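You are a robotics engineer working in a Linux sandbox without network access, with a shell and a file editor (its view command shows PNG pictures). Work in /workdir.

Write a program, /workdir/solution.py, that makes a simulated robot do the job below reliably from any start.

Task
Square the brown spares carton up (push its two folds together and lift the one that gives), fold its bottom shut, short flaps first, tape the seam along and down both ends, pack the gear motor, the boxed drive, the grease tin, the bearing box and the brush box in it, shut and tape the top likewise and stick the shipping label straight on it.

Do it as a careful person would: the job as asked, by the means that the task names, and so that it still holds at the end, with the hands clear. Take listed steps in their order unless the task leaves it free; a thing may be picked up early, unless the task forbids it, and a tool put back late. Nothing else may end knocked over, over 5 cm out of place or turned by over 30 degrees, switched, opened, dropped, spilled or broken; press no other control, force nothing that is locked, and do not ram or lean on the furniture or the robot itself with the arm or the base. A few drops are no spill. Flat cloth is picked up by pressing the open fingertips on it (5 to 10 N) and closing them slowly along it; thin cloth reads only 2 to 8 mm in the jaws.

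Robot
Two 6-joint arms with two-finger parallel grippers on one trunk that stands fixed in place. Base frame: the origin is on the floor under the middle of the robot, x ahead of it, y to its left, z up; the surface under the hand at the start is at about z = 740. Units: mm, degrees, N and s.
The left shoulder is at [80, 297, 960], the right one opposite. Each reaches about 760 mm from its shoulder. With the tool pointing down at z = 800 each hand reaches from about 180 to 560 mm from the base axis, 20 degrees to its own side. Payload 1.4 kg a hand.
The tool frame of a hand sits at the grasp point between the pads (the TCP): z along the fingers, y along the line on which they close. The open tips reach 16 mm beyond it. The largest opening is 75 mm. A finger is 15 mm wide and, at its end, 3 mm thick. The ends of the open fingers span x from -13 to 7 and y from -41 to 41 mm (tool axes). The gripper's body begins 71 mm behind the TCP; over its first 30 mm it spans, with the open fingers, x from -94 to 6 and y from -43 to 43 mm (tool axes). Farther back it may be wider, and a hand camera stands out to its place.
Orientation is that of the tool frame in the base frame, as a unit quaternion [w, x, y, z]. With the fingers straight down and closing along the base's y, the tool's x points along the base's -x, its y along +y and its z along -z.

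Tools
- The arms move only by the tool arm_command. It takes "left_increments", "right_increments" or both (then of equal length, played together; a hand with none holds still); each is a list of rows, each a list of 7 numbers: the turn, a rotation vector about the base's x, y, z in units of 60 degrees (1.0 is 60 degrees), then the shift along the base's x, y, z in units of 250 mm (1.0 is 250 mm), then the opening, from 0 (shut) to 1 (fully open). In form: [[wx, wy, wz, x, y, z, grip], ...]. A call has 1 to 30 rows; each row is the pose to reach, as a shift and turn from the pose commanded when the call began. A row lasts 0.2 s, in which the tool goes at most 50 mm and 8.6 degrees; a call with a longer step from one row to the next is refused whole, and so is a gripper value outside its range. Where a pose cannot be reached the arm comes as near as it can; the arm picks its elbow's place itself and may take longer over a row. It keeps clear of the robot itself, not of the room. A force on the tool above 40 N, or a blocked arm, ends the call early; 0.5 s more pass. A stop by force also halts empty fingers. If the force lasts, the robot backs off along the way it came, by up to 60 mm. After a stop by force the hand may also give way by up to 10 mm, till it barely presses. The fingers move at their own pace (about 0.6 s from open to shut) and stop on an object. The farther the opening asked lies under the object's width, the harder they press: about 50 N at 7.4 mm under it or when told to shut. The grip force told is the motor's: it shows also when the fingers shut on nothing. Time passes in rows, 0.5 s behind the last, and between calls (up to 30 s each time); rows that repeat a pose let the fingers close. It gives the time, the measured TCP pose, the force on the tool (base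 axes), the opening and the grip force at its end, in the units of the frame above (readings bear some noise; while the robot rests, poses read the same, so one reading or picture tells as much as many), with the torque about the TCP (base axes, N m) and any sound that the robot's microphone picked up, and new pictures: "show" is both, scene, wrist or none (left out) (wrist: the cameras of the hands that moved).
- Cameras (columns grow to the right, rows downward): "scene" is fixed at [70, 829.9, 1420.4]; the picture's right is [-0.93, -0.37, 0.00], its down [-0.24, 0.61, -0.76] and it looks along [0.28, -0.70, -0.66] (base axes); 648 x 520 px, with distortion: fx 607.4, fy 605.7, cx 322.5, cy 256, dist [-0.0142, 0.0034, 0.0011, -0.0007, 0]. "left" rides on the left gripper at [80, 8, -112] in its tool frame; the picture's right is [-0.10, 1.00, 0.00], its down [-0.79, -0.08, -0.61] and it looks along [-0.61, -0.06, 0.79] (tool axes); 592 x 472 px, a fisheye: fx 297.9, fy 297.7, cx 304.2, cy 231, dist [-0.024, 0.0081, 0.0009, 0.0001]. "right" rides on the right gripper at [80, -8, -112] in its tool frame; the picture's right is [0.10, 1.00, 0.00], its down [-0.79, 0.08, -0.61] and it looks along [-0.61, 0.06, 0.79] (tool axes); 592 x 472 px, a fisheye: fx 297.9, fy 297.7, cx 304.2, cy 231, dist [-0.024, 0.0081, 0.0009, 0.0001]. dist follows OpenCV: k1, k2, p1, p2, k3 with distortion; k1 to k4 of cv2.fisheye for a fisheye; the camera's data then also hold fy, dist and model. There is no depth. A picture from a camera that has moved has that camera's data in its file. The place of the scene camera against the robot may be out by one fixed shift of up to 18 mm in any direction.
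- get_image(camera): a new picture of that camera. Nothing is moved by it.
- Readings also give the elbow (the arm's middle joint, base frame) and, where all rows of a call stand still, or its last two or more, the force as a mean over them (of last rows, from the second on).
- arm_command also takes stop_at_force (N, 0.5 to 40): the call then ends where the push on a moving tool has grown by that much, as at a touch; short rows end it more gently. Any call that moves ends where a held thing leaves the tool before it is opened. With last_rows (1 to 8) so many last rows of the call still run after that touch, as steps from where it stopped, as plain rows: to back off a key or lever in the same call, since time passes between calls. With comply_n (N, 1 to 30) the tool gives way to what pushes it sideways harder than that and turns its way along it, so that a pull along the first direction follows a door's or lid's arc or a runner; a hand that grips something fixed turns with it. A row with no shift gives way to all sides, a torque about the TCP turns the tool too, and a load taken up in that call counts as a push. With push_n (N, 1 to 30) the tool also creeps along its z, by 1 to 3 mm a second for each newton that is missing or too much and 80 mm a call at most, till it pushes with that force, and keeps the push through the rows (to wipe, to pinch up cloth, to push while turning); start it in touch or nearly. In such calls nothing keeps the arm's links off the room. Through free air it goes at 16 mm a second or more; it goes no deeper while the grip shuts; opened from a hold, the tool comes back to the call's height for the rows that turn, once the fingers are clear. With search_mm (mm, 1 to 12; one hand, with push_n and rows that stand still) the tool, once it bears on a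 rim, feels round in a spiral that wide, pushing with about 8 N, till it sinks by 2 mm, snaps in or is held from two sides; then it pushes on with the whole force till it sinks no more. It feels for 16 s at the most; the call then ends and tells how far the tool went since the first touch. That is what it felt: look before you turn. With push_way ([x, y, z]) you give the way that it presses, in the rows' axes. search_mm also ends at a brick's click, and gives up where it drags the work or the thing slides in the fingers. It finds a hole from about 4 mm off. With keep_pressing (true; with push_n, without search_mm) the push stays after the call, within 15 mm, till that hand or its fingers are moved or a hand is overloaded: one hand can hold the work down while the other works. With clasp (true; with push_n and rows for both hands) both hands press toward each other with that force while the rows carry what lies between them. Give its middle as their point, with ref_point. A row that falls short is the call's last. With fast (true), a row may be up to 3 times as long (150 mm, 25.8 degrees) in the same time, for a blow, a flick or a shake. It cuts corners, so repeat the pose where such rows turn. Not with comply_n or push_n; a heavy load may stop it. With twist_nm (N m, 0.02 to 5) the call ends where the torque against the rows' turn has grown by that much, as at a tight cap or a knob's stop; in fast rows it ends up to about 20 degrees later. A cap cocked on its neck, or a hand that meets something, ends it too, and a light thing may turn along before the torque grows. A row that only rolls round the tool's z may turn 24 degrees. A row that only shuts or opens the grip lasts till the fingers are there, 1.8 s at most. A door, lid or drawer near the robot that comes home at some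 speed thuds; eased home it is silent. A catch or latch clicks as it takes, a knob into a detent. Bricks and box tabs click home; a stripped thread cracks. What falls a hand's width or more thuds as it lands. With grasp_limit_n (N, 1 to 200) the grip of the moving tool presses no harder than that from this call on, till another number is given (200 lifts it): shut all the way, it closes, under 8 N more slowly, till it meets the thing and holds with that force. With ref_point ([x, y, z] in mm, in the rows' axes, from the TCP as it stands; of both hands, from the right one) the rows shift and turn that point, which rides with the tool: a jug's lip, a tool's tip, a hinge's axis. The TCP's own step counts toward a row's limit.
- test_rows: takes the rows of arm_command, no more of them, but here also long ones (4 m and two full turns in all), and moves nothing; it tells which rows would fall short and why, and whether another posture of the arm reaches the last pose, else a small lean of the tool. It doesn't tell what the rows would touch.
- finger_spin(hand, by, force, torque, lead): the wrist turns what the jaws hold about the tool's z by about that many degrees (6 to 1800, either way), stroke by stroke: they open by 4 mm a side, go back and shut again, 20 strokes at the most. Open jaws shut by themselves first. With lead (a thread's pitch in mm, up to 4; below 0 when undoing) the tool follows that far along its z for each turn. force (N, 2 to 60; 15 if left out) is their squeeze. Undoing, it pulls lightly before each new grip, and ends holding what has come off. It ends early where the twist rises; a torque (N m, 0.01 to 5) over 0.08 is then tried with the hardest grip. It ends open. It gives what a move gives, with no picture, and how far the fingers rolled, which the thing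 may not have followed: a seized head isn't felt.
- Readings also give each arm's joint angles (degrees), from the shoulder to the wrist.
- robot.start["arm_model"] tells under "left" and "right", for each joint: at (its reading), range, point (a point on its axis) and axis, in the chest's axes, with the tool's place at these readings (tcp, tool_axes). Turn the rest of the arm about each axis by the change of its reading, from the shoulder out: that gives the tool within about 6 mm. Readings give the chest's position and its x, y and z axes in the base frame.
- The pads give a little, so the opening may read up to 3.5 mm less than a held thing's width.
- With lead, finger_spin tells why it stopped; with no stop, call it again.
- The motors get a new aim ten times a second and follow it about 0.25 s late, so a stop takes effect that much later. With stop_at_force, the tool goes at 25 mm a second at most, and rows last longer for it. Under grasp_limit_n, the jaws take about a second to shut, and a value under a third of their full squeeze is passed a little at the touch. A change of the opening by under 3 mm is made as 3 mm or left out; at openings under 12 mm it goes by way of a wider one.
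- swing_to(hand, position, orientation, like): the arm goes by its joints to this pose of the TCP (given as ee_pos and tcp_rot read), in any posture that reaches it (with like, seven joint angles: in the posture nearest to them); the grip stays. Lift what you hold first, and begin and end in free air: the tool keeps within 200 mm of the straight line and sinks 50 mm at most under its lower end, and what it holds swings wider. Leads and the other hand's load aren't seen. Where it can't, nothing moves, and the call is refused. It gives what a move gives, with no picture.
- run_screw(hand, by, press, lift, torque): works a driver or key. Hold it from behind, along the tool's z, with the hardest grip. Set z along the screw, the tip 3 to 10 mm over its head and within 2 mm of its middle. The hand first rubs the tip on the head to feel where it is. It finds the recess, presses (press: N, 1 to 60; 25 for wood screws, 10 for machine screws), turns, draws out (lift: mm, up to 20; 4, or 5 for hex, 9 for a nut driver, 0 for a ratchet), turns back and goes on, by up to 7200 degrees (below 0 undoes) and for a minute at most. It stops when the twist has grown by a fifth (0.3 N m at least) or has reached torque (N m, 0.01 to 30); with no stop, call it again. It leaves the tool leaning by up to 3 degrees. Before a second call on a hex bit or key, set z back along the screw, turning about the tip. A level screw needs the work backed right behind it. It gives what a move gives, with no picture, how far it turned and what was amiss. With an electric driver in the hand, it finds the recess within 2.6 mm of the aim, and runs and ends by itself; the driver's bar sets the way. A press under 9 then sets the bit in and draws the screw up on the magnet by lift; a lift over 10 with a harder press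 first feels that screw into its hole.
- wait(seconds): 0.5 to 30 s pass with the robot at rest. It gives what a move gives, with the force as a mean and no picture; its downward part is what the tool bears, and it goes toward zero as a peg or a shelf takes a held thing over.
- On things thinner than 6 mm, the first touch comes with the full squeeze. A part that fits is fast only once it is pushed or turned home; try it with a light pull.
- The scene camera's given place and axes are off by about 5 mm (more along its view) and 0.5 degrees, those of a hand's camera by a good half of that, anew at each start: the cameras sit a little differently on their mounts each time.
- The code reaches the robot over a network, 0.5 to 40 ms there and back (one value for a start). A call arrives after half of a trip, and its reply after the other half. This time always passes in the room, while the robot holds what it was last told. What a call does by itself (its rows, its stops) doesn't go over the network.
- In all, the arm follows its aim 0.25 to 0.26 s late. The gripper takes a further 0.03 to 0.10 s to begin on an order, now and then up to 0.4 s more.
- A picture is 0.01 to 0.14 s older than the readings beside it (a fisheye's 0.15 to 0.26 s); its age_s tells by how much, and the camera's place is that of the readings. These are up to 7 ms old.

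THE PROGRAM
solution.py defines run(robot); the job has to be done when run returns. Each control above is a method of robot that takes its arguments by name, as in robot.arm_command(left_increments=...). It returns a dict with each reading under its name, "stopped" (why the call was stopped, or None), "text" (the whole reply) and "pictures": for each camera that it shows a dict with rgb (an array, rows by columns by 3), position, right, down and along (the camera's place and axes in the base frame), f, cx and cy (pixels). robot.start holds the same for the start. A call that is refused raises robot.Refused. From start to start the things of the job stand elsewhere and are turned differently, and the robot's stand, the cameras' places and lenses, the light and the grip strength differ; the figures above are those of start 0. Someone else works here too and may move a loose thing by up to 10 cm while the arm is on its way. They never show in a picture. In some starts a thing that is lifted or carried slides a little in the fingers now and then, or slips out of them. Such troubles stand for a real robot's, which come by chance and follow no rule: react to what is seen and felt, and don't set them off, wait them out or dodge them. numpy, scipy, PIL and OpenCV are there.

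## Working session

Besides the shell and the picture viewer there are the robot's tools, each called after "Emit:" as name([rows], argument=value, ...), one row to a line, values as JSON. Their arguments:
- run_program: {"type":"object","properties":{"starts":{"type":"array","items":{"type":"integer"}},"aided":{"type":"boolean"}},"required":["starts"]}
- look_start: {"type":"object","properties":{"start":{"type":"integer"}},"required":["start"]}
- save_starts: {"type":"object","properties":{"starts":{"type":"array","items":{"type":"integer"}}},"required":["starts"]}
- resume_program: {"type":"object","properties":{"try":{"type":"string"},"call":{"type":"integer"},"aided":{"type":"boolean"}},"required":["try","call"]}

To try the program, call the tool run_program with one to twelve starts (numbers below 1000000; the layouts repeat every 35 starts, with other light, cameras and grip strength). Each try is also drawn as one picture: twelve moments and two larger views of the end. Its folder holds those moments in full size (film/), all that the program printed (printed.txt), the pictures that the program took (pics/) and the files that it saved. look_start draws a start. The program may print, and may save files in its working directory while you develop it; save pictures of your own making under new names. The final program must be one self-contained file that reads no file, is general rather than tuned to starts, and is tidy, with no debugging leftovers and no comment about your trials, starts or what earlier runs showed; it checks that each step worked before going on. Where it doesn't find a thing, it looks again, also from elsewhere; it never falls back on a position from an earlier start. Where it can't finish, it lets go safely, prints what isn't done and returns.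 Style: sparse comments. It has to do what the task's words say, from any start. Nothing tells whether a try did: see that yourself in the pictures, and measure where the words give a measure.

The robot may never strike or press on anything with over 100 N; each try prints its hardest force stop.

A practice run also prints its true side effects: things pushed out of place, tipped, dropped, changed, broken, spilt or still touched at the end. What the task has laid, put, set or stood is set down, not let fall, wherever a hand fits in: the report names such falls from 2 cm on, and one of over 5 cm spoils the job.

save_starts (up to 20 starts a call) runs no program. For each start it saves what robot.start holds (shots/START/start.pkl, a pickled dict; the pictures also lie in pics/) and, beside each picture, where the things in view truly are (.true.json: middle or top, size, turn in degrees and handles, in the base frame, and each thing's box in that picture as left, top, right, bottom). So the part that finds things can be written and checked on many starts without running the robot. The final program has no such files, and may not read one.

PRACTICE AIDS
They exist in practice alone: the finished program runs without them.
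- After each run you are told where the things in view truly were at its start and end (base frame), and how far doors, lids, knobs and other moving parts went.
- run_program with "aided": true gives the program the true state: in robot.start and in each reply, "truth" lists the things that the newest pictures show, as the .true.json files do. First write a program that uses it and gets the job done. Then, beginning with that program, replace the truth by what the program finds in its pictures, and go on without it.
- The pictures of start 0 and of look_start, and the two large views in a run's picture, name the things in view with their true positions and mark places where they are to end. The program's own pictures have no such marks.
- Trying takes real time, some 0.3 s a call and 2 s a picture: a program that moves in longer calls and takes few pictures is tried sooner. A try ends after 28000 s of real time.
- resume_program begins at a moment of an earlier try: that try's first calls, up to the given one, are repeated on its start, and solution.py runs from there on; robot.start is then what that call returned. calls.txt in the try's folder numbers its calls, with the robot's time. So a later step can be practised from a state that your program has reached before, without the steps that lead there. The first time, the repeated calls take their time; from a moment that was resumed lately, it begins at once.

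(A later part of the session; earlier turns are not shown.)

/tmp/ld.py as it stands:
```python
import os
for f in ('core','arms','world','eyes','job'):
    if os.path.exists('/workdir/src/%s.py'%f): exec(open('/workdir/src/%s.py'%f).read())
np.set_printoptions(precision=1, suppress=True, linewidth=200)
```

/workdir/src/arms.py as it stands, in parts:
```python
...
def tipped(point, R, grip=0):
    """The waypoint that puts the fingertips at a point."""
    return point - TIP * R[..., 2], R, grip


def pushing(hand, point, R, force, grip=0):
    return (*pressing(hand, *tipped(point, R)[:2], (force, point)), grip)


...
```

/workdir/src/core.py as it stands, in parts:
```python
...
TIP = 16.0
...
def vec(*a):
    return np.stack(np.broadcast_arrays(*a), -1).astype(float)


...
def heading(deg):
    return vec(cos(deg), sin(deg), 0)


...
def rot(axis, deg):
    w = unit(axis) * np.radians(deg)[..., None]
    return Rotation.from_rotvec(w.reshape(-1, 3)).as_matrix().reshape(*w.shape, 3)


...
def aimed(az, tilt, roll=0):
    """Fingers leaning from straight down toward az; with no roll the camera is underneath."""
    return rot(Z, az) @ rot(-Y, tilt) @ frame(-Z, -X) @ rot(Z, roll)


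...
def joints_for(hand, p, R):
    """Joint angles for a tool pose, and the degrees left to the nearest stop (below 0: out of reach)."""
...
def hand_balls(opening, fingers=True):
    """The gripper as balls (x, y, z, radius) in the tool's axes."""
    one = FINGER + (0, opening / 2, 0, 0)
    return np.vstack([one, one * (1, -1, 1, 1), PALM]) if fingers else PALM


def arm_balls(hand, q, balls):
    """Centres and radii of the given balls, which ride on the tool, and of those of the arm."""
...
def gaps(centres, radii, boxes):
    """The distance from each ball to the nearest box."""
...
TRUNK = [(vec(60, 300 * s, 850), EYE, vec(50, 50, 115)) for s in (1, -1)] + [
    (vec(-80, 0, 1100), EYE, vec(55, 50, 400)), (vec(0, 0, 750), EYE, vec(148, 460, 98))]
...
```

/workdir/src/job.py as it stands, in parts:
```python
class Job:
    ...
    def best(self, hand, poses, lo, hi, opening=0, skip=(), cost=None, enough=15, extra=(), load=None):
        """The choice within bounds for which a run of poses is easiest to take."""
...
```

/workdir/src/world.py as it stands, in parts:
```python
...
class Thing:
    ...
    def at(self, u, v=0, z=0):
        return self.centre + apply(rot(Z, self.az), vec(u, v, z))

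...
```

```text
start 3: the program crashed; ended at 3 s after 6 calls; force stops 0; side effects: none; picture: runs/096_start3/film.png
truly, at the start (base frame, mm): gear motor middle [365.0, -367.0, 760.0], turned 75.0 degrees; brown spares carton inside top [440.0, 180.0, 823.0], turned -90.0 degrees; boxed drive middle [359.0, 504.0, 756.0], turned 76.0 degrees; grease tin middle [607.0, -336.0, 760.0], turned 38.0 degrees; bearing box middle [502.0, 378.0, 754.0], turned 21.0 degrees; brush box middle [404.0, 419.0, 751.0], turned 16.0 degrees; shipping label middle [605.0, 395.0, 815.0], turned -90.0 degrees; brown spares carton back bottom flap middle [394.0, 20.0, 751.0], turned to 0.0 degrees (shut 90.0, open 0.0); brown spares carton left bottom flap middle [398.0, 215.0, 748.0], turned to 0.0 degrees (shut 90.0, open 0.0); brown spares carton front bottom flap middle [394.0, 180.0, 742.0], turned to 0.0 degrees (shut 90.0, open 0.0); brown spares carton back wall middle [485.0, 20.0, 751.0], turned to 178.0 degrees (shut 90.0, open 0.0); brown spares carton left wall middle [485.0, 215.0, 748.0], turned to 2.0 degrees (shut 90.0, open 0.0); brown spares carton left top flap middle [572.0, 215.0, 748.0], turned to 0.0 degrees (shut 90.0, open 0.0); red tape gun middle [509.0, -196.0, 769.0], turned 10.0 degrees; brown spares carton back top flap middle [576.0, 20.0, 751.0], turned to 0.0 degrees (shut 90.0, open 0.0); label feeder middle [631.0, 395.0, 777.0], turned -90.0 degrees
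truly, at the end (base frame, mm): gear motor middle [365.0, -367.0, 760.0], turned 75.0 degrees; brown spares carton inside top [440.0, 180.0, 823.0], turned -90.0 degrees; boxed drive middle [359.0, 504.0, 756.0], turned 76.0 degrees; grease tin middle [607.0, -336.0, 760.0], turned 38.0 degrees; bearing box middle [502.0, 378.0, 754.0], turned 21.0 degrees; brush box middle [404.0, 419.0, 751.0], turned 16.0 degrees; shipping label middle [605.0, 395.0, 815.0], turned -90.0 degrees; brown spares carton left bottom flap middle [398.0, 215.0, 748.0], turned to 0.0 degrees (shut 90.0, open 0.0); brown spares carton front bottom flap middle [394.0, 180.0, 742.0], turned to 0.0 degrees (shut 90.0, open 0.0); brown spares carton left wall middle [485.0, 215.0, 748.0], turned to 2.0 degrees (shut 90.0, open 0.0); red tape gun middle [509.0, -196.0, 769.0], turned 10.0 degrees; brown spares carton back bottom flap middle [394.0, 20.0, 751.0], turned to 0.0 degrees (shut 90.0, open 0.0); brown spares carton left top flap middle [572.0, 215.0, 748.0], turned to 0.0 degrees (shut 90.0, open 0.0); brown spares carton right bottom flap middle [398.0, -15.0, 745.0], turned to -0.0 degrees (shut 90.0, open 0.0); brown spares carton front top flap middle [576.0, 180.0, 742.0], turned to 0.0 degrees (shut 90.0, open 0.0); brown spares carton back wall middle [485.0, 20.0, 751.0], turned to 178.0 degrees (shut 90.0, open 0.0)
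truly, parts that move: brown spares carton back bottom flap turns from 90 (shut) to 0 (open) degrees: 0 at the start, 0 to 0 on the way, 0 at the end; brown spares carton left bottom flap turns from 90 (shut) to 0 (open) degrees: 0 at the start, 0 to 0 on the way, 0 at the end; brown spares carton front bottom flap turns from 90 (shut) to 0 (open) degrees: 0 at the start, 0 to 0 on the way, 0 at the end; brown spares carton back wall turns from 90 (shut) to 0 (open) degrees: 178 at the start, 178 to 178 on the way, 178 at the end; brown spares carton left wall turns from 90 (shut) to 0 (open) degrees: 2 at the start, 2 to 2 on the way, 2 at the end; brown spares carton left top flap turns from 90 (shut) to 0 (open) degrees: 0 at the start, 0 to 0 on the way, 0 at the end; brown spares carton back top flap turns from 90 (shut) to 0 (open) degrees: 0 at the start, 0 to 0 on the way, 0 at the end; brown spares carton front top flap turns from 90 (shut) to 0 (open) degrees: 0 at the start, 0 to 0 on the way, 0 at the end
[0] look round t=0
Traceback (most recent call last):
  File "solution.py", line 1362, in run
    LOG["tag"] = LOG["step"] = name; print('[%d] %s t=%.0f' % (k, name, job.arms.read['time_s'])); step()
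                                                                                                   ~~~~^^
  File "solution.py", line 509, in survey
    self.edge, self.things = self.find_all(shots)
                             ~~~~~~~~~~~~~^^^^^^^
  File "solution.py", line 1310, in find_all
    t = merged(shots); c = t['carton']; az = c['yaw'] + 90
                           ~^^^^^^^^^^
KeyError: 'carton'

start 4: the program ran to its end; ended at 46 s after 22 calls; force stops 0; side effects: none; picture: runs/096_start4/film.png
truly, at the start (base frame, mm): brown spares carton middle [485.0, 80.0, 742.0], turned -90.0 degrees; gear motor middle [432.0, -445.0, 760.0], turned 63.0 degrees; brown spares carton inside top [440.0, 80.0, 823.0], turned -90.0 degrees; boxed drive middle [483.0, 433.0, 756.0], turned 19.0 degrees; grease tin middle [615.0, -428.0, 760.0], turned 2.0 degrees; bearing box middle [488.0, 323.0, 754.0], turned 118.0 degrees; brush box middle [681.0, 168.0, 751.0], turned -39.0 degrees; shipping label middle [605.0, 295.0, 815.0], turned -90.0 degrees; red tape gun middle [509.0, -296.0, 769.0], turned 10.0 degrees; brown spares carton right bottom flap middle [398.0, -115.0, 745.0], turned to -0.0 degrees (shut 90.0, open 0.0)
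truly, at the end (base frame, mm): brown spares carton middle [509.0, -6.0, 742.0], turned -78.0 degrees; gear motor middle [432.0, -445.0, 760.0], turned 63.0 degrees; boxed drive middle [483.0, 433.0, 756.0], turned 19.0 degrees; grease tin middle [615.0, -428.0, 760.0], turned 2.0 degrees; bearing box middle [488.0, 323.0, 754.0], turned 118.0 degrees; brush box middle [681.0, 168.0, 751.0], turned -39.0 degrees; shipping label middle [605.0, 295.0, 815.0], turned -90.0 degrees; brown spares carton back bottom flap middle [418.0, -20.0, 905.0], turned to 0.0 degrees (shut 90.0, open 0.0); brown spares carton left bottom flap middle [398.0, 91.0, 824.0], turned to 1.1 degrees (shut 90.0, open 0.0); brown spares carton back wall middle [508.0, -1.0, 905.0], turned to 87.9 degrees (shut 90.0, open 0.0); brown spares carton right bottom flap middle [447.0, -136.0, 823.0], turned to 0.7 degrees (shut 90.0, open 0.0); brown spares carton left wall middle [483.0, 111.0, 824.0], turned to 92.1 degrees (shut 90.0, open 0.0); brown spares carton right wall middle [533.0, -118.0, 824.0], turned to 92.1 degrees (shut 90.0, open 0.0); brown spares carton back top flap middle [597.0, 19.0, 905.0], turned to 0.0 degrees (shut 90.0, open 0.0); brown spares carton left top flap middle [569.0, 129.0, 824.0], turned to -0.0 degrees (shut 90.0, open 0.0); brown spares carton front bottom flap middle [420.0, -26.0, 742.0], turned to 0.4 degrees (shut 90.0, open 0.0)
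truly, parts that move: brown spares carton right bottom flap turns from 90 (shut) to 0 (open) degrees: -0 at the start, -0 to 0.7 on the way, 0.7 at the end; brown spares carton left bottom flap turns from 90 (shut) to 0 (open) degrees: 0 at the start, 0 to 7.1 on the way, 1.1 at the end; brown spares carton back bottom flap turns from 90 (shut) to 0 (open) degrees: 0 at the start, 0 to 0 on the way, 0 at the end; brown spares carton front bottom flap turns from 90 (shut) to 0 (open) degrees: 0 at the start, 0 to 0.4 on the way, 0.4 at the end; brown spares carton left wall turns from 90 (shut) to 0 (open) degrees: 2 at the start, 2 to 92.1 on the way, 92.1 at the end; brown spares carton right wall turns from 90 (shut) to 0 (open) degrees: 2 at the start, 2 to 135 on the way, 92.1 at the end; brown spares carton back wall turns from 90 (shut) to 0 (open) degrees: 178 at the start, 45 to 178 on the way, 87.9 at the end; brown spares carton left top flap turns from 90 (shut) to 0 (open) degrees: 0 at the start, 0 to 0 on the way, -0 at the end
[0] look round t=0
[1] square the carton t=3
  opened 5.7 394.2 18.6
  tube c[508.  -3. 824.] az22 tip90 lean89 w[92.1]  guess [485.    0.7] 0

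start 6: the program ran to its end; ended at 44 s after 22 calls; force stops 0; side effects: none; picture: runs/096_start6/film.png
truly, at the start (base frame, mm): gear motor middle [311.0, -405.0, 760.0], turned -94.0 degrees; brown spares carton inside top [340.0, 80.0, 823.0], turned -90.0 degrees; boxed drive middle [362.0, 272.0, 756.0], turned 123.0 degrees; grease tin middle [509.0, -427.0, 760.0], turned -96.0 degrees; bearing box middle [326.0, 384.0, 754.0], turned -171.0 degrees; brush box middle [443.0, 428.0, 751.0], turned 85.0 degrees; shipping label middle [505.0, 295.0, 815.0], turned -90.0 degrees; brown spares carton left bottom flap middle [298.0, 115.0, 748.0], turned to 0.0 degrees (shut 90.0, open 0.0); brown spares carton left wall middle [385.0, 115.0, 748.0], turned to 2.0 degrees (shut 90.0, open 0.0); brown spares carton front bottom flap middle [294.0, 80.0, 742.0], turned to 0.0 degrees (shut 90.0, open 0.0); red tape gun middle [409.0, -296.0, 769.0], turned 10.0 degrees; brown spares carton left top flap middle [472.0, 115.0, 748.0], turned to 0.0 degrees (shut 90.0, open 0.0); label feeder middle [531.0, 295.0, 777.0], turned -90.0 degrees; brown spares carton front top flap middle [476.0, 80.0, 742.0], turned to 0.0 degrees (shut 90.0, open 0.0); brown spares carton back bottom flap middle [294.0, -80.0, 751.0], turned to 0.0 degrees (shut 90.0, open 0.0); brown spares carton back wall middle [385.0, -80.0, 751.0], turned to 178.0 degrees (shut 90.0, open 0.0)
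truly, at the end (base frame, mm): brown spares carton middle [400.0, -22.0, 742.0], turned -84.0 degrees; gear motor middle [311.0, -405.0, 760.0], turned -94.0 degrees; boxed drive middle [362.0, 272.0, 756.0], turned 123.0 degrees; grease tin middle [509.0, -427.0, 760.0], turned -96.0 degrees; bearing box middle [326.0, 384.0, 754.0], turned -171.0 degrees; brush box middle [443.0, 428.0, 751.0], turned 85.0 degrees; shipping label middle [505.0, 295.0, 815.0], turned -90.0 degrees; brown spares carton back bottom flap middle [308.0, -26.0, 905.0], turned to 0.0 degrees (shut 90.0, open 0.0); brown spares carton back wall middle [399.0, -17.0, 905.0], turned to 88.2 degrees (shut 90.0, open 0.0); brown spares carton right bottom flap middle [324.0, -144.0, 824.0], turned to -0.0 degrees (shut 90.0, open 0.0); brown spares carton left bottom flap middle [301.0, 87.0, 824.0], turned to 1.3 degrees (shut 90.0, open 0.0); brown spares carton right wall middle [411.0, -136.0, 824.0], turned to 91.8 degrees (shut 90.0, open 0.0); brown spares carton left wall middle [388.0, 97.0, 824.0], turned to 91.8 degrees (shut 90.0, open 0.0); brown spares carton back top flap middle [490.0, -8.0, 905.0], turned to 0.0 degrees (shut 90.0, open 0.0); brown spares carton left top flap middle [475.0, 105.0, 824.0], turned to 0.0 degrees (shut 90.0, open 0.0); brown spares carton right top flap middle [498.0, -127.0, 824.0], turned to -0.0 degrees (shut 90.0, open 0.0)
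truly, parts that move: brown spares carton left bottom flap turns from 90 (shut) to 0 (open) degrees: 0 at the start, 0 to 1.3 on the way, 1.3 at the end; brown spares carton left wall turns from 90 (shut) to 0 (open) degrees: 2 at the start, 2 to 135 on the way, 91.8 at the end; brown spares carton front bottom flap turns from 90 (shut) to 0 (open) degrees: 0 at the start, 0 to 0 on the way, 0 at the end; brown spares carton left top flap turns from 90 (shut) to 0 (open) degrees: 0 at the start, 0 to 0 on the way, 0 at the end; brown spares carton front top flap turns from 90 (shut) to 0 (open) degrees: 0 at the start, 0 to 0.3 on the way, 0.3 at the end; brown spares carton back bottom flap turns from 90 (shut) to 0 (open) degrees: 0 at the start, 0 to 0 on the way, 0 at the end; brown spares carton back wall turns from 90 (shut) to 0 (open) degrees: 178 at the start, 45 to 178 on the way, 88.2 at the end; brown spares carton right bottom flap turns from 90 (shut) to 0 (open) degrees: -0 at the start, -0 to -0 on the way, -0 at the end
[0] look round t=0
[1] square the carton t=3
  opened 8.8 389.4 13.9
  tube c[399. -19. 824.] az12 tip90 lean90 w[91.8]  guess [385.   -0.2] 0

start 7: the program ran to its end; ended at 11 s after 13 calls; force stops 0; side effects: so carton is still touched; so carton right is still touched; picture: runs/096_start7/film.png
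truly, at the start (base frame, mm): brown spares carton middle [321.0, 17.0, 742.0], turned -93.0 degrees; gear motor middle [269.0, -492.0, 760.0], turned 179.0 degrees; brown spares carton inside top [276.0, 19.0, 823.0], turned -93.0 degrees; boxed drive middle [405.0, 271.0, 756.0], turned -11.0 degrees; grease tin middle [568.0, -505.0, 760.0], turned 53.0 degrees; bearing box middle [302.0, 240.0, 754.0], turned 55.0 degrees; brush box middle [352.0, 368.0, 751.0], turned 55.0 degrees; shipping label middle [529.0, 239.0, 815.0], turned -79.0 degrees; red tape gun middle [465.0, -347.0, 769.0], turned 2.0 degrees; brown spares carton right wall middle [310.0, -178.0, 745.0], turned to 2.0 degrees (shut 90.0, open 0.0); brown spares carton right bottom flap middle [223.0, -173.0, 745.0], turned to -0.0 degrees (shut 90.0, open 0.0); brown spares carton right top flap middle [397.0, -183.0, 745.0], turned to -0.0 degrees (shut 90.0, open 0.0); brown spares carton back wall middle [312.0, -143.0, 751.0], turned to 178.0 degrees (shut 90.0, open 0.0); brown spares carton back bottom flap middle [221.0, -138.0, 751.0], turned to 0.0 degrees (shut 90.0, open 0.0); brown spares carton back top flap middle [403.0, -148.0, 751.0], turned to 0.0 degrees (shut 90.0, open 0.0); label feeder middle [555.0, 244.0, 777.0], turned -79.0 degrees
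truly, at the end (base frame, mm): brown spares carton middle [322.0, 24.0, 742.0], turned -93.0 degrees; gear motor middle [269.0, -492.0, 760.0], turned 179.0 degrees; brown spares carton inside top [277.0, 27.0, 824.0], turned -93.0 degrees; boxed drive middle [405.0, 271.0, 756.0], turned -11.0 degrees; grease tin middle [568.0, -505.0, 760.0], turned 53.0 degrees; bearing box middle [302.0, 240.0, 754.0], turned 55.0 degrees; brush box middle [352.0, 368.0, 751.0], turned 55.0 degrees; shipping label middle [529.0, 239.0, 815.0], turned -79.0 degrees; brown spares carton right wall middle [311.0, -170.0, 745.0], turned to 2.0 degrees (shut 90.0, open 0.0); brown spares carton left wall middle [324.0, 59.0, 748.0], turned to 2.0 degrees (shut 90.0, open 0.0); brown spares carton left bottom flap middle [237.0, 64.0, 748.0], turned to 0.0 degrees (shut 90.0, open 0.0); brown spares carton right bottom flap middle [223.0, -165.0, 745.0], turned to -0.0 degrees (shut 90.0, open 0.0); brown spares carton back wall middle [313.0, -135.0, 751.0], turned to 178.0 degrees (shut 90.0, open 0.0); brown spares carton front bottom flap middle [231.0, 30.0, 742.0], turned to 0.0 degrees (shut 90.0, open 0.0); brown spares carton back bottom flap middle [222.0, -130.0, 751.0], turned to 0.0 degrees (shut 90.0, open 0.0); brown spares carton left top flap middle [411.0, 55.0, 748.0], turned to 0.0 degrees (shut 90.0, open 0.0)
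truly, parts that move: brown spares carton right wall turns from 90 (shut) to 0 (open) degrees: 2 at the start, 2 to 2 on the way, 2 at the end; brown spares carton right bottom flap turns from 90 (shut) to 0 (open) degrees: -0 at the start, -0 to -0 on the way, -0 at the end; brown spares carton right top flap turns from 90 (shut) to 0 (open) degrees: -0 at the start, -0 to -0 on the way, -0 at the end; brown spares carton back wall turns from 90 (shut) to 0 (open) degrees: 178 at the start, 178 to 178 on the way, 178 at the end; brown spares carton back bottom flap turns from 90 (shut) to 0 (open) degrees: 0 at the start, 0 to 0 on the way, 0 at the end; brown spares carton back top flap turns from 90 (shut) to 0 (open) degrees: 0 at the start, 0 to 0 on the way, 0 at the end; brown spares carton left bottom flap turns from 90 (shut) to 0 (open) degrees: 0 at the start, 0 to 0 on the way, 0 at the end; brown spares carton left wall turns from 90 (shut) to 0 (open) degrees: 2 at the start, 2 to 2 on the way, 2 at the end
[0] look round t=0
[1] square the carton t=3
   >> 11 left hand out of reach, approached as far as the arm can: ro  the arm would meet the robot's body; short by 3.0 mm and 1.0 degrees)
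FAILED the left hand fell short ['square:557', 'both:302', 'move:298']

start 8: the program ran to its end; ended at 48 s after 22 calls; force stops 0; side effects: none; picture: runs/096_start8/film.png
truly, at the start (base frame, mm): brown spares carton middle [488.0, 54.0, 742.0], turned -67.0 degrees; gear motor middle [438.0, -447.0, 760.0], turned -79.0 degrees; brown spares carton inside top [447.0, 36.0, 823.0], turned -67.0 degrees; boxed drive middle [416.0, 347.0, 756.0], turned 94.0 degrees; grease tin middle [668.0, -451.0, 760.0], turned -133.0 degrees; bearing box middle [459.0, 238.0, 754.0], turned -150.0 degrees; brush box middle [562.0, 355.0, 751.0], turned 91.0 degrees; shipping label middle [675.0, 303.0, 815.0], turned -69.0 degrees; red tape gun middle [579.0, -295.0, 769.0], turned 9.0 degrees; brown spares carton right bottom flap middle [485.0, -160.0, 745.0], turned to -0.0 degrees (shut 90.0, open 0.0); brown spares carton back bottom flap middle [467.0, -129.0, 751.0], turned to 0.0 degrees (shut 90.0, open 0.0)
truly, at the end (base frame, mm): brown spares carton middle [484.0, 45.0, 742.0], turned -62.0 degrees; gear motor middle [438.0, -447.0, 760.0], turned -79.0 degrees; brown spares carton inside top [444.0, 24.0, 823.0], turned -62.0 degrees; boxed drive middle [416.0, 347.0, 756.0], turned 94.0 degrees; grease tin middle [668.0, -451.0, 760.0], turned -133.0 degrees; bearing box middle [459.0, 238.0, 754.0], turned -150.0 degrees; brush box middle [562.0, 355.0, 751.0], turned 91.0 degrees; shipping label middle [675.0, 303.0, 815.0], turned -69.0 degrees; brown spares carton left wall middle [467.0, 76.0, 748.0], turned to 2.0 degrees (shut 90.0, open 0.0); brown spares carton left bottom flap middle [390.0, 35.0, 748.0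], turned to 0.0 degrees (shut 90.0, open 0.0); brown spares carton left top flap middle [545.0, 116.0, 748.0], turned to 0.0 degrees (shut 90.0, open 0.0); brown spares carton front bottom flap middle [403.0, 2.0, 742.0], turned to 0.0 degrees (shut 90.0, open 0.0); brown spares carton back bottom flap middle [477.0, -140.0, 751.0], turned to 0.4 degrees (shut 90.0, open 0.0); brown spares carton front top flap middle [565.0, 87.0, 742.0], turned to 0.0 degrees (shut 90.0, open 0.0); brown spares carton right bottom flap middle [497.0, -169.0, 745.0], turned to -0.0 degrees (shut 90.0, open 0.0); brown spares carton back wall middle [558.0, -97.0, 751.0], turned to 178.0 degrees (shut 90.0, open 0.0)
truly, parts that move: brown spares carton right bottom flap turns from 90 (shut) to 0 (open) degrees: -0 at the start, -0 to -0 on the way, -0 at the end; brown spares carton back bottom flap turns from 90 (shut) to 0 (open) degrees: 0 at the start, 0 to 0.4 on the way, 0.4 at the end; brown spares carton left bottom flap turns from 90 (shut) to 0 (open) degrees: 0 at the start, 0 to 0 on the way, 0 at the end; brown spares carton left wall turns from 90 (shut) to 0 (open) degrees: 2 at the start, 2 to 2 on the way, 2 at the end; brown spares carton front bottom flap turns from 90 (shut) to 0 (open) degrees: 0 at the start, 0 to 0 on the way, 0 at the end; brown spares carton left top flap turns from 90 (shut) to 0 (open) degrees: 0 at the start, 0 to 0 on the way, 0 at the end; brown spares carton back wall turns from 90 (shut) to 0 (open) degrees: 178 at the start, 178 to 178 on the way, 178 at the end; brown spares carton right wall turns from 90 (shut) to 0 (open) degrees: 2 at the start, 2 to 2 on the way, 2 at the end
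[0] look round t=0
MISSING ['label feeder']
[1] square the carton t=3
  opened 0.7 394.2 97.8
  tube c[518. -18. 743.] az29 tip91 lean58 w[2.0]  guess [508.7   5.2] 23

start 9: the program ran to its end; ended at 48 s after 22 calls; force stops 0; side effects: none; picture: runs/096_start9/film.png
truly, at the start (base frame, mm): brown spares carton middle [535.0, 180.0, 742.0], turned -90.0 degrees; gear motor middle [477.0, -348.0, 760.0], turned -40.0 degrees; brown spares carton inside top [490.0, 180.0, 823.0], turned -90.0 degrees; boxed drive middle [480.0, 353.0, 756.0], turned 50.0 degrees; grease tin middle [641.0, -350.0, 760.0], turned 135.0 degrees; bearing box middle [518.0, 530.0, 754.0], turned -102.0 degrees; brush box middle [398.0, 492.0, 751.0], turned -9.0 degrees; shipping label middle [655.0, 395.0, 815.0], turned -90.0 degrees; brown spares carton back bottom flap middle [444.0, 20.0, 751.0], turned to 0.0 degrees (shut 90.0, open 0.0); brown spares carton right bottom flap middle [448.0, -15.0, 745.0], turned to -0.0 degrees (shut 90.0, open 0.0); brown spares carton front bottom flap middle [444.0, 180.0, 742.0], turned to 0.0 degrees (shut 90.0, open 0.0); brown spares carton back wall middle [535.0, 20.0, 751.0], turned to 178.0 degrees (shut 90.0, open 0.0); brown spares carton left bottom flap middle [448.0, 215.0, 748.0], turned to 0.0 degrees (shut 90.0, open 0.0); brown spares carton left wall middle [535.0, 215.0, 748.0], turned to 2.0 degrees (shut 90.0, open 0.0); red tape gun middle [559.0, -196.0, 769.0], turned 10.0 degrees; brown spares carton back top flap middle [626.0, 20.0, 751.0], turned to 0.0 degrees (shut 90.0, open 0.0)
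truly, at the end (base frame, mm): brown spares carton middle [549.0, 218.0, 742.0], turned -89.0 degrees; gear motor middle [477.0, -348.0, 760.0], turned -40.0 degrees; brown spares carton inside top [505.0, 217.0, 823.0], turned -89.0 degrees; boxed drive middle [480.0, 374.0, 756.0], turned 63.0 degrees; grease tin middle [641.0, -350.0, 760.0], turned 135.0 degrees; bearing box middle [518.0, 530.0, 754.0], turned -102.0 degrees; brush box middle [398.0, 492.0, 751.0], turned -9.0 degrees; shipping label middle [655.0, 395.0, 815.0], turned -90.0 degrees; brown spares carton back bottom flap middle [461.0, 56.0, 751.0], turned to 0.0 degrees (shut 90.0, open 0.0); brown spares carton right bottom flap middle [466.0, 21.0, 745.0], turned to -0.0 degrees (shut 90.0, open 0.0); red tape gun middle [559.0, -196.0, 769.0], turned 10.0 degrees; brown spares carton front bottom flap middle [458.0, 216.0, 742.0], turned to 0.0 degrees (shut 90.0, open 0.0); brown spares carton back wall middle [552.0, 58.0, 751.0], turned to 178.0 degrees (shut 90.0, open 0.0); brown spares carton left bottom flap middle [461.0, 251.0, 748.0], turned to 0.0 degrees (shut 90.0, open 0.0); brown spares carton left wall middle [548.0, 253.0, 748.0], turned to 2.0 degrees (shut 90.0, open 0.0); brown spares carton back top flap middle [644.0, 60.0, 751.0], turned to 0.0 degrees (shut 90.0, open 0.0)
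truly, parts that move: brown spares carton back bottom flap turns from 90 (shut) to 0 (open) degrees: 0 at the start, 0 to 0 on the way, 0 at the end; brown spares carton right bottom flap turns from 90 (shut) to 0 (open) degrees: -0 at the start, -0 to -0 on the way, -0 at the end; brown spares carton front bottom flap turns from 90 (shut) to 0 (open) degrees: 0 at the start, 0 to 0 on the way, 0 at the end; brown spares carton back wall turns from 90 (shut) to 0 (open) degrees: 178 at the start, 178 to 178 on the way, 178 at the end; brown spares carton left bottom flap turns from 90 (shut) to 0 (open) degrees: 0 at the start, 0 to 0 on the way, 0 at the end; brown spares carton left wall turns from 90 (shut) to 0 (open) degrees: 2 at the start, 2 to 2 on the way, 2 at the end; brown spares carton back top flap turns from 90 (shut) to 0 (open) degrees: 0 at the start, 0 to 0 on the way, 0 at the end; brown spares carton left top flap turns from 90 (shut) to 0 (open) degrees: 0 at the start, 0 to 0 on the way, 0 at the end
[0] look round t=0
MISSING ['label feeder']
[1] square the carton t=4
  opened 12.5 379.5 116.0
  tube c[545. 131. 729.] az34 tip66 lean53 w[2.0]  guess [535.   19.4] 0

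start 10: the program ran to its end; ended at 60 s after 26 calls; force stops 0; side effects: so carton is still touched; so carton back is still touched; picture: runs/096_start10/film.png
truly, at the start (base frame, mm): brown spares carton middle [485.0, 130.0, 742.0], turned -90.0 degrees; gear motor middle [547.0, -428.0, 760.0], turned 8.0 degrees; brown spares carton inside top [440.0, 130.0, 823.0], turned -90.0 degrees; boxed drive middle [455.0, 317.0, 756.0], turned -110.0 degrees; grease tin middle [415.0, -430.0, 760.0], turned 8.0 degrees; bearing box middle [344.0, 483.0, 754.0], turned -127.0 degrees; brush box middle [437.0, 407.0, 751.0], turned 62.0 degrees; shipping label middle [605.0, 345.0, 815.0], turned -90.0 degrees; red tape gun middle [509.0, -246.0, 769.0], turned 10.0 degrees; brown spares carton right bottom flap middle [398.0, -65.0, 745.0], turned to -0.0 degrees (shut 90.0, open 0.0); brown spares carton back bottom flap middle [394.0, -30.0, 751.0], turned to 0.0 degrees (shut 90.0, open 0.0); brown spares carton right wall middle [485.0, -65.0, 745.0], turned to 2.0 degrees (shut 90.0, open 0.0); brown spares carton left bottom flap middle [398.0, 165.0, 748.0], turned to 0.0 degrees (shut 90.0, open 0.0)
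truly, at the end (base frame, mm): brown spares carton middle [480.0, 135.0, 742.0], turned -91.0 degrees; gear motor middle [547.0, -428.0, 760.0], turned 8.0 degrees; brown spares carton inside top [435.0, 135.0, 824.0], turned -91.0 degrees; boxed drive middle [455.0, 317.0, 756.0], turned -110.0 degrees; grease tin middle [415.0, -430.0, 760.0], turned 8.0 degrees; bearing box middle [344.0, 483.0, 754.0], turned -127.0 degrees; brush box middle [437.0, 407.0, 751.0], turned 62.0 degrees; shipping label middle [605.0, 345.0, 815.0], turned -90.0 degrees; brown spares carton right wall middle [476.0, -60.0, 744.0], turned to 2.0 degrees (shut 90.0, open 0.0); brown spares carton left wall middle [481.0, 170.0, 749.0], turned to 2.0 degrees (shut 90.0, open 0.0); brown spares carton right bottom flap middle [389.0, -58.0, 744.0], turned to -0.0 degrees (shut 90.0, open 0.0); brown spares carton left bottom flap middle [393.0, 172.0, 749.0], turned to 0.0 degrees (shut 90.0, open 0.0); brown spares carton back wall middle [477.0, -25.0, 751.0], turned to 178.0 degrees (shut 90.0, open 0.0); red tape gun middle [509.0, -246.0, 769.0], turned 10.0 degrees; brown spares carton back bottom flap middle [385.0, -23.0, 751.0], turned to 0.0 degrees (shut 90.0, open 0.0); brown spares carton front bottom flap middle [389.0, 137.0, 742.0], turned to 0.0 degrees (shut 90.0, open 0.0)
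truly, parts that move: brown spares carton right bottom flap turns from 90 (shut) to 0 (open) degrees: -0 at the start, -0 to -0 on the way, -0 at the end; brown spares carton back bottom flap turns from 90 (shut) to 0 (open) degrees: 0 at the start, 0 to 0 on the way, 0 at the end; brown spares carton right wall turns from 90 (shut) to 0 (open) degrees: 2 at the start, 2 to 2.1 on the way, 2 at the end; brown spares carton left bottom flap turns from 90 (shut) to 0 (open) degrees: 0 at the start, 0 to 0 on the way, 0 at the end; brown spares carton front bottom flap turns from 90 (shut) to 0 (open) degrees: 0 at the start, 0 to 0 on the way, 0 at the end; brown spares carton left wall turns from 90 (shut) to 0 (open) degrees: 2 at the start, 2 to 2.1 on the way, 2 at the end; brown spares carton left top flap turns from 90 (shut) to 0 (open) degrees: 0 at the start, 0 to 0 on the way, -0 at the end; brown spares carton back wall turns from 90 (shut) to 0 (open) degrees: 178 at the start, 177.9 to 178 on the way, 178 at the end
[0] look round t=0
MISSING ['label feeder']
[1] square the carton t=3
  opened 6.0 388.3 5.6
  opened 5.0 387.0 4.5
  opened 3.3 386.7 4.7
  opened 3.6 386.7 4.1
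  opened 3.8 386.2 3.9
FAILED the carton does not open ['square:563']

start 11: the program ran to its end; ended at 75 s after 31 calls; force stops 0; side effects: none; picture: runs/096_start11/film.png
truly, at the start (base frame, mm): brown spares carton middle [453.0, 119.0, 742.0], turned -77.0 degrees; gear motor middle [336.0, -418.0, 760.0], turned 79.0 degrees; brown spares carton inside top [409.0, 108.0, 823.0], turned -77.0 degrees; boxed drive middle [350.0, 323.0, 756.0], turned -147.0 degrees; grease tin middle [464.0, -408.0, 760.0], turned 76.0 degrees; bearing box middle [624.0, 452.0, 754.0], turned -142.0 degrees; brush box middle [486.0, 303.0, 751.0], turned 138.0 degrees; shipping label middle [610.0, 277.0, 815.0], turned -81.0 degrees; red tape gun middle [482.0, -255.0, 769.0], turned 3.0 degrees; brown spares carton right bottom flap middle [412.0, -91.0, 745.0], turned to -0.0 degrees (shut 90.0, open 0.0); brown spares carton back bottom flap middle [400.0, -58.0, 751.0], turned to 0.0 degrees (shut 90.0, open 0.0)
truly, at the end (base frame, mm): brown spares carton middle [466.0, 71.0, 742.0], turned -76.0 degrees; gear motor middle [336.0, -418.0, 760.0], turned 79.0 degrees; brown spares carton inside top [423.0, 60.0, 823.0], turned -76.0 degrees; boxed drive middle [350.0, 323.0, 756.0], turned -147.0 degrees; grease tin middle [464.0, -408.0, 760.0], turned 76.0 degrees; bearing box middle [624.0, 452.0, 754.0], turned -142.0 degrees; brush box middle [486.0, 303.0, 751.0], turned 138.0 degrees; shipping label middle [610.0, 277.0, 815.0], turned -81.0 degrees; brown spares carton back bottom flap middle [414.0, -97.0, 800.0], turned to 0.0 degrees (shut 90.0, open 0.0); brown spares carton left bottom flap middle [371.0, 89.0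, 772.0], turned to 1.1 degrees (shut 90.0, open 0.0); brown spares carton left wall middle [456.0, 110.0, 773.0], turned to 19.8 degrees (shut 90.0, open 0.0); brown spares carton back wall middle [502.0, -75.0, 800.0], turned to 160.2 degrees (shut 90.0, open 0.0); brown spares carton right bottom flap middle [427.0, -136.0, 769.0], turned to -0.0 degrees (shut 90.0, open 0.0); brown spares carton left top flap middle [541.0, 131.0, 773.0], turned to 0.0 degrees (shut 90.0, open 0.0); brown spares carton front bottom flap middle [377.0, 49.0, 742.0], turned to 0.0 degrees (shut 90.0, open 0.0); brown spares carton right wall middle [512.0, -115.0, 769.0], turned to 19.8 degrees (shut 90.0, open 0.0)
truly, parts that move: brown spares carton right bottom flap turns from 90 (shut) to 0 (open) degrees: -0 at the start, -0 to -0 on the way, -0 at the end; brown spares carton back bottom flap turns from 90 (shut) to 0 (open) degrees: 0 at the start, 0 to 0 on the way, 0 at the end; brown spares carton left bottom flap turns from 90 (shut) to 0 (open) degrees: 0 at the start, 0 to 1.5 on the way, 1.1 at the end; brown spares carton front bottom flap turns from 90 (shut) to 0 (open) degrees: 0 at the start, 0 to 0 on the way, 0 at the end; brown spares carton left wall turns from 90 (shut) to 0 (open) degrees: 2 at the start, 2 to 46.8 on the way, 19.8 at the end; brown spares carton left top flap turns from 90 (shut) to 0 (open) degrees: 0 at the start, 0 to 0 on the way, 0 at the end; brown spares carton right wall turns from 90 (shut) to 0 (open) degrees: 2 at the start, 2 to 46.8 on the way, 19.8 at the end; brown spares carton front top flap turns from 90 (shut) to 0 (open) degrees: 0 at the start, 0 to 0 on the way, 0 at the end
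[0] look round t=0
MISSING ['label feeder']
[1] square the carton t=4
  opened 3.2 394.8 7.3
  opened 3.6 393.8 6.6
  opened 2.7 392.9 5.7
  opened 4.5 392.8 19.6
  tube c[481.  -7. 757.] az39 tip77 lean62 w[19.8]  guess [475.7  20.6] 13

start 12: the program crashed; ended at 3 s after 6 calls; force stops 0; side effects: none; picture: runs/096_start12/film.png
truly, at the start (base frame, mm): gear motor middle [627.0, -464.0, 760.0], turned -111.0 degrees; brown spares carton inside top [477.0, 75.0, 823.0], turned -100.0 degrees; boxed drive middle [474.0, 256.0, 756.0], turned -61.0 degrees; grease tin middle [448.0, -432.0, 760.0], turned -71.0 degrees; bearing box middle [381.0, 302.0, 754.0], turned -34.0 degrees; brush box middle [472.0, 411.0, 751.0], turned 165.0 degrees; shipping label middle [615.0, 346.0, 815.0], turned -89.0 degrees; red tape gun middle [509.0, -296.0, 769.0], turned 10.0 degrees; brown spares carton right bottom flap middle [402.0, -110.0, 745.0], turned to -0.0 degrees (shut 90.0, open 0.0); brown spares carton right wall middle [488.0, -125.0, 745.0], turned to 2.0 degrees (shut 90.0, open 0.0); brown spares carton back bottom flap middle [404.0, -75.0, 751.0], turned to 0.0 degrees (shut 90.0, open 0.0)
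truly, at the end (base frame, mm): gear motor middle [627.0, -464.0, 760.0], turned -111.0 degrees; brown spares carton inside top [477.0, 75.0, 823.0], turned -100.0 degrees; boxed drive middle [474.0, 256.0, 756.0], turned -61.0 degrees; grease tin middle [448.0, -432.0, 760.0], turned -71.0 degrees; bearing box middle [381.0, 302.0, 754.0], turned -34.0 degrees; brush box middle [472.0, 411.0, 751.0], turned 165.0 degrees; shipping label middle [615.0, 346.0, 815.0], turned -89.0 degrees; brown spares carton left bottom flap middle [440.0, 117.0, 748.0], turned to 0.0 degrees (shut 90.0, open 0.0); red tape gun middle [509.0, -296.0, 769.0], turned 10.0 degrees; brown spares carton back bottom flap middle [404.0, -75.0, 751.0], turned to 0.0 degrees (shut 90.0, open 0.0); brown spares carton front bottom flap middle [431.0, 83.0, 742.0], turned to 0.0 degrees (shut 90.0, open 0.0); brown spares carton back wall middle [494.0, -90.0, 751.0], turned to 178.0 degrees (shut 90.0, open 0.0); brown spares carton left wall middle [527.0, 102.0, 748.0], turned to 2.0 degrees (shut 90.0, open 0.0); brown spares carton back top flap middle [584.0, -106.0, 751.0], turned to 0.0 degrees (shut 90.0, open 0.0); label feeder middle [641.0, 346.0, 777.0], turned -89.0 degrees; brown spares carton left top flap middle [613.0, 87.0, 748.0], turned to 0.0 degrees (shut 90.0, open 0.0)
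truly, parts that move: brown spares carton right bottom flap turns from 90 (shut) to 0 (open) degrees: -0 at the start, -0 to -0 on the way, -0 at the end; brown spares carton right wall turns from 90 (shut) to 0 (open) degrees: 2 at the start, 2 to 2 on the way, 2 at the end; brown spares carton back bottom flap turns from 90 (shut) to 0 (open) degrees: 0 at the start, 0 to 0 on the way, 0 at the end; brown spares carton left bottom flap turns from 90 (shut) to 0 (open) degrees: 0 at the start, 0 to 0 on the way, 0 at the end; brown spares carton front bottom flap turns from 90 (shut) to 0 (open) degrees: 0 at the start, 0 to 0 on the way, 0 at the end; brown spares carton back wall turns from 90 (shut) to 0 (open) degrees: 178 at the start, 178 to 178 on the way, 178 at the end; brown spares carton left wall turns from 90 (shut) to 0 (open) degrees: 2 at the start, 2 to 2 on the way, 2 at the end; brown spares carton back top flap turns from 90 (shut) to 0 (open) degrees: 0 at the start, 0 to 0 on the way, 0 at the end
[0] look round t=0
Traceback (most recent call last):
  File "solution.py", line 1362, in run
    LOG["tag"] = LOG["step"] = name; print('[%d] %s t=%.0f' % (k, name, job.arms.read['time_s'])); step()
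                                                                                                   ~~~~^^
  File "solution.py", line 509, in survey
    self.edge, self.things = self.find_all(shots)
                             ~~~~~~~~~~~~~^^^^^^^
  File "solution.py", line 1310, in find_all
    t = merged(shots); c = t['carton']; az = c['yaw'] + 90
                           ~^^^^^^^^^^
KeyError: 'carton'
```

```bash
cd /workdir; cat > /tmp/a.py <<'E'
exec(open('/tmp/ld.py').read())
import pickle
for n,(c,yaw) in {0:((306,88),-78),7:((321,17),-93),9:((535,180),-90),2:((523,211),-109),8:((488,54),-67),10:((485,130),-90),5:((385,80),-90)}.items():
    az=yaw+90; flat=Thing('flat carton',vec(*c,0)-80*heading(az+90),az); turn=rot(Z,az); left=heading(az+90)
    j=object.__new__(Job); j.things={}; j.edge=Thing('e',vec(c[0]-170,-800,0),0)
    def stop_poses(x):
        R = turn @ aimed(x[:, :1], x[:, 1:2], x[:, 2:3])
        return tipped(flat.at(x[:, 3:], vec(202, 170), 4), R)[:2]
    x,room=j.best('left', stop_poses, (-90, 10, -125, -32), (-10, 45, -55, 10), cost=lambda x: np.abs(x - (-50, 30, -90, -15)) @ (.1, .2, .1, .1))
    R=stop_poses(x[None])[1][0,0]; A=flat.at(x[3],200)
    print(n,x,round(room),'q',joints_for('left',*tipped(A,R)[:2])[0])
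    for f in (-6*Z,-12*left-7*Z,-23*left-7*Z):
        p,Q,_=pushing('left',A,R,f); q,r=joints_for('left',p,Q); cs,rs=arm_balls('left',q,hand_balls(0)); g=gaps(cs,rs,TRUNK)
        print('    ',p+TIP*Q[:,2]-A,'room %.0f'%r,'gap %.0f'%g.min(),cs[g.argmin()],g.argmin())
E
python3 /tmp/a.py; grep -h "robot's body" -r runs/*/printed.txt | head -5; grep -n "TRUNK" dev/*.py | head -3; grep -n -i "body\|trunk" dev/plan.py | head
```

```text
0 [-50.1  18.1 -92.4 -14.8] 15 q [  8.2  12.2 159.7  -7.7  81.1  63.7]
     [-14.2   9.1  -8. ] room 15 gap 3 [165.1 162.5 866. ] 51
     [ 10.7 -32.9  15.7] room 16 gap 27 [176.5 151.6 887.9] 51
     [ 27.6 -69.9  46.4] room 17 gap 50 [182.9 145.7 910.5] 51
7 [-49.9  30.  -90.1 -15. ] 24 q [ 15.2  23.3 150.6 -18.4  72.2  56.3]
     [-16.6  13.3 -14.2] room 24 gap 14 [183.9 148.1 850. ] 51
     [-19.1 -26.4   7.8] room 24 gap 18 [181.9 139.  869.3] 51
     [-24.7 -60.4  34.5] room 25 gap 29 [179.5 134.4 888.5] 51
9 [-49.9  30.  -90.1 -15. ] 33 q [-12.7  51.7  89.7  23.7  63.7  31. ]
     [-17.7   5.9 -23. ] room 33 gap 36 [ 162.4  323.1 1022.7] 70
     [-39.3 -55.7 -11.6] room 34 gap 37 [ 164.5  316.1 1021.6] 70
     [ -59.6 -106.7    8.3] room 34 gap 37 [ 165.7  309.5 1021.1] 70
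2 [-47.9  30.  -90.5 -15. ] 15 q [-14.9  68.6  54.7  51.9  60.3   9.9]
     [-11.7   6.9 -25. ] room 16 gap 30 [175.6 330.7 995. ] 70
     [-53.  -58.3 -16.3] room 17 gap 32 [178.2 323.  992.6] 70
     [ -86.2 -110.2    5.2] room 17 gap 33 [180.  315.6 990.9] 70
8 [-49.9  30.  -90.1 -15. ] 38 q [ 11.3  31.4 134.4 -14.8  82.2  76.5]
     [-27.4  11.9 -22.4] room 40 gap 46 [ 136.   284.9 1048.6] 70
     [  5.2 -37.9  15.2] room 40 gap 46 [ 134.1  282.  1049.4] 70
     [ 25.8 -83.5  61.8] room 39 gap 46 [ 131.9  279.5 1050.3] 70
10 [-49.9  30.  -90.1 -15. ] 42 q [ -7.1  42.1 109.7  10.8  65.2  37. ]
     [-17.7   7.3 -19.7] room 43 gap 41 [ 152.3  311.5 1036.3] 70
     [-37.4 -45.8  -6. ] room 44 gap 41 [ 153.5  305.9 1035.7] 70
     [-56.2 -89.9  14.7] room 44 gap 41 [ 154.   300.6 1035.4] 70
5 [-49.9  30.  -90.1 -15. ] 36 q [  0.4  28.4 138.6  -7.5  67.7  44.7]
     [-16.4   9.3 -14.6] room 36 gap 48 [ 132.2  299.5 1051.8] 70
     [-29.1 -32.2   2.5] room 36 gap 47 [ 132.4  296.2 1051.6] 70
     [-42.1 -67.   24.8] room 36 gap 47 [ 132.1  293.1 1051.7] 70
   >> 264 left hand out of reach, approached as far as the arm can: ro the arm would meet the robot's body; short by 13.0 mm and 6.0 degrees)
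left hand would fall short: row 1 (row 1: the arm would meet the robot's body; short by 46.0 mm and 7.0 degrees; no clear posture reaches the last pose from here; it does with the tool turned by [-10.0, 21.0, -19.0] degrees about the base axes)
   >> 8 left hand out of reach, approached as far as the arm can: ro  the arm would meet the robot's body; short by 8.0 mm and 1.0 degrees)
   >> 11 left hand out of reach, approached as far as the arm can: ro  the arm would meet the robot's body; short by 3.0 mm and 1.0 degrees)
dev/s11.py:17:        e=ease('right',p,R,hand_balls(22),TRUNK+[TOP]); e2=ease('right',p[:7],R[:7],hand_balls(22),arm_boxes('left',*hold[:2],75))
dev/t1.py:9:R=aimed(rng.uniform(-60,60,1000),30,0); t=time.time(); ease('left',p[0],R,hand_balls(60),TRUNK*4); print(time.time()-t)
```

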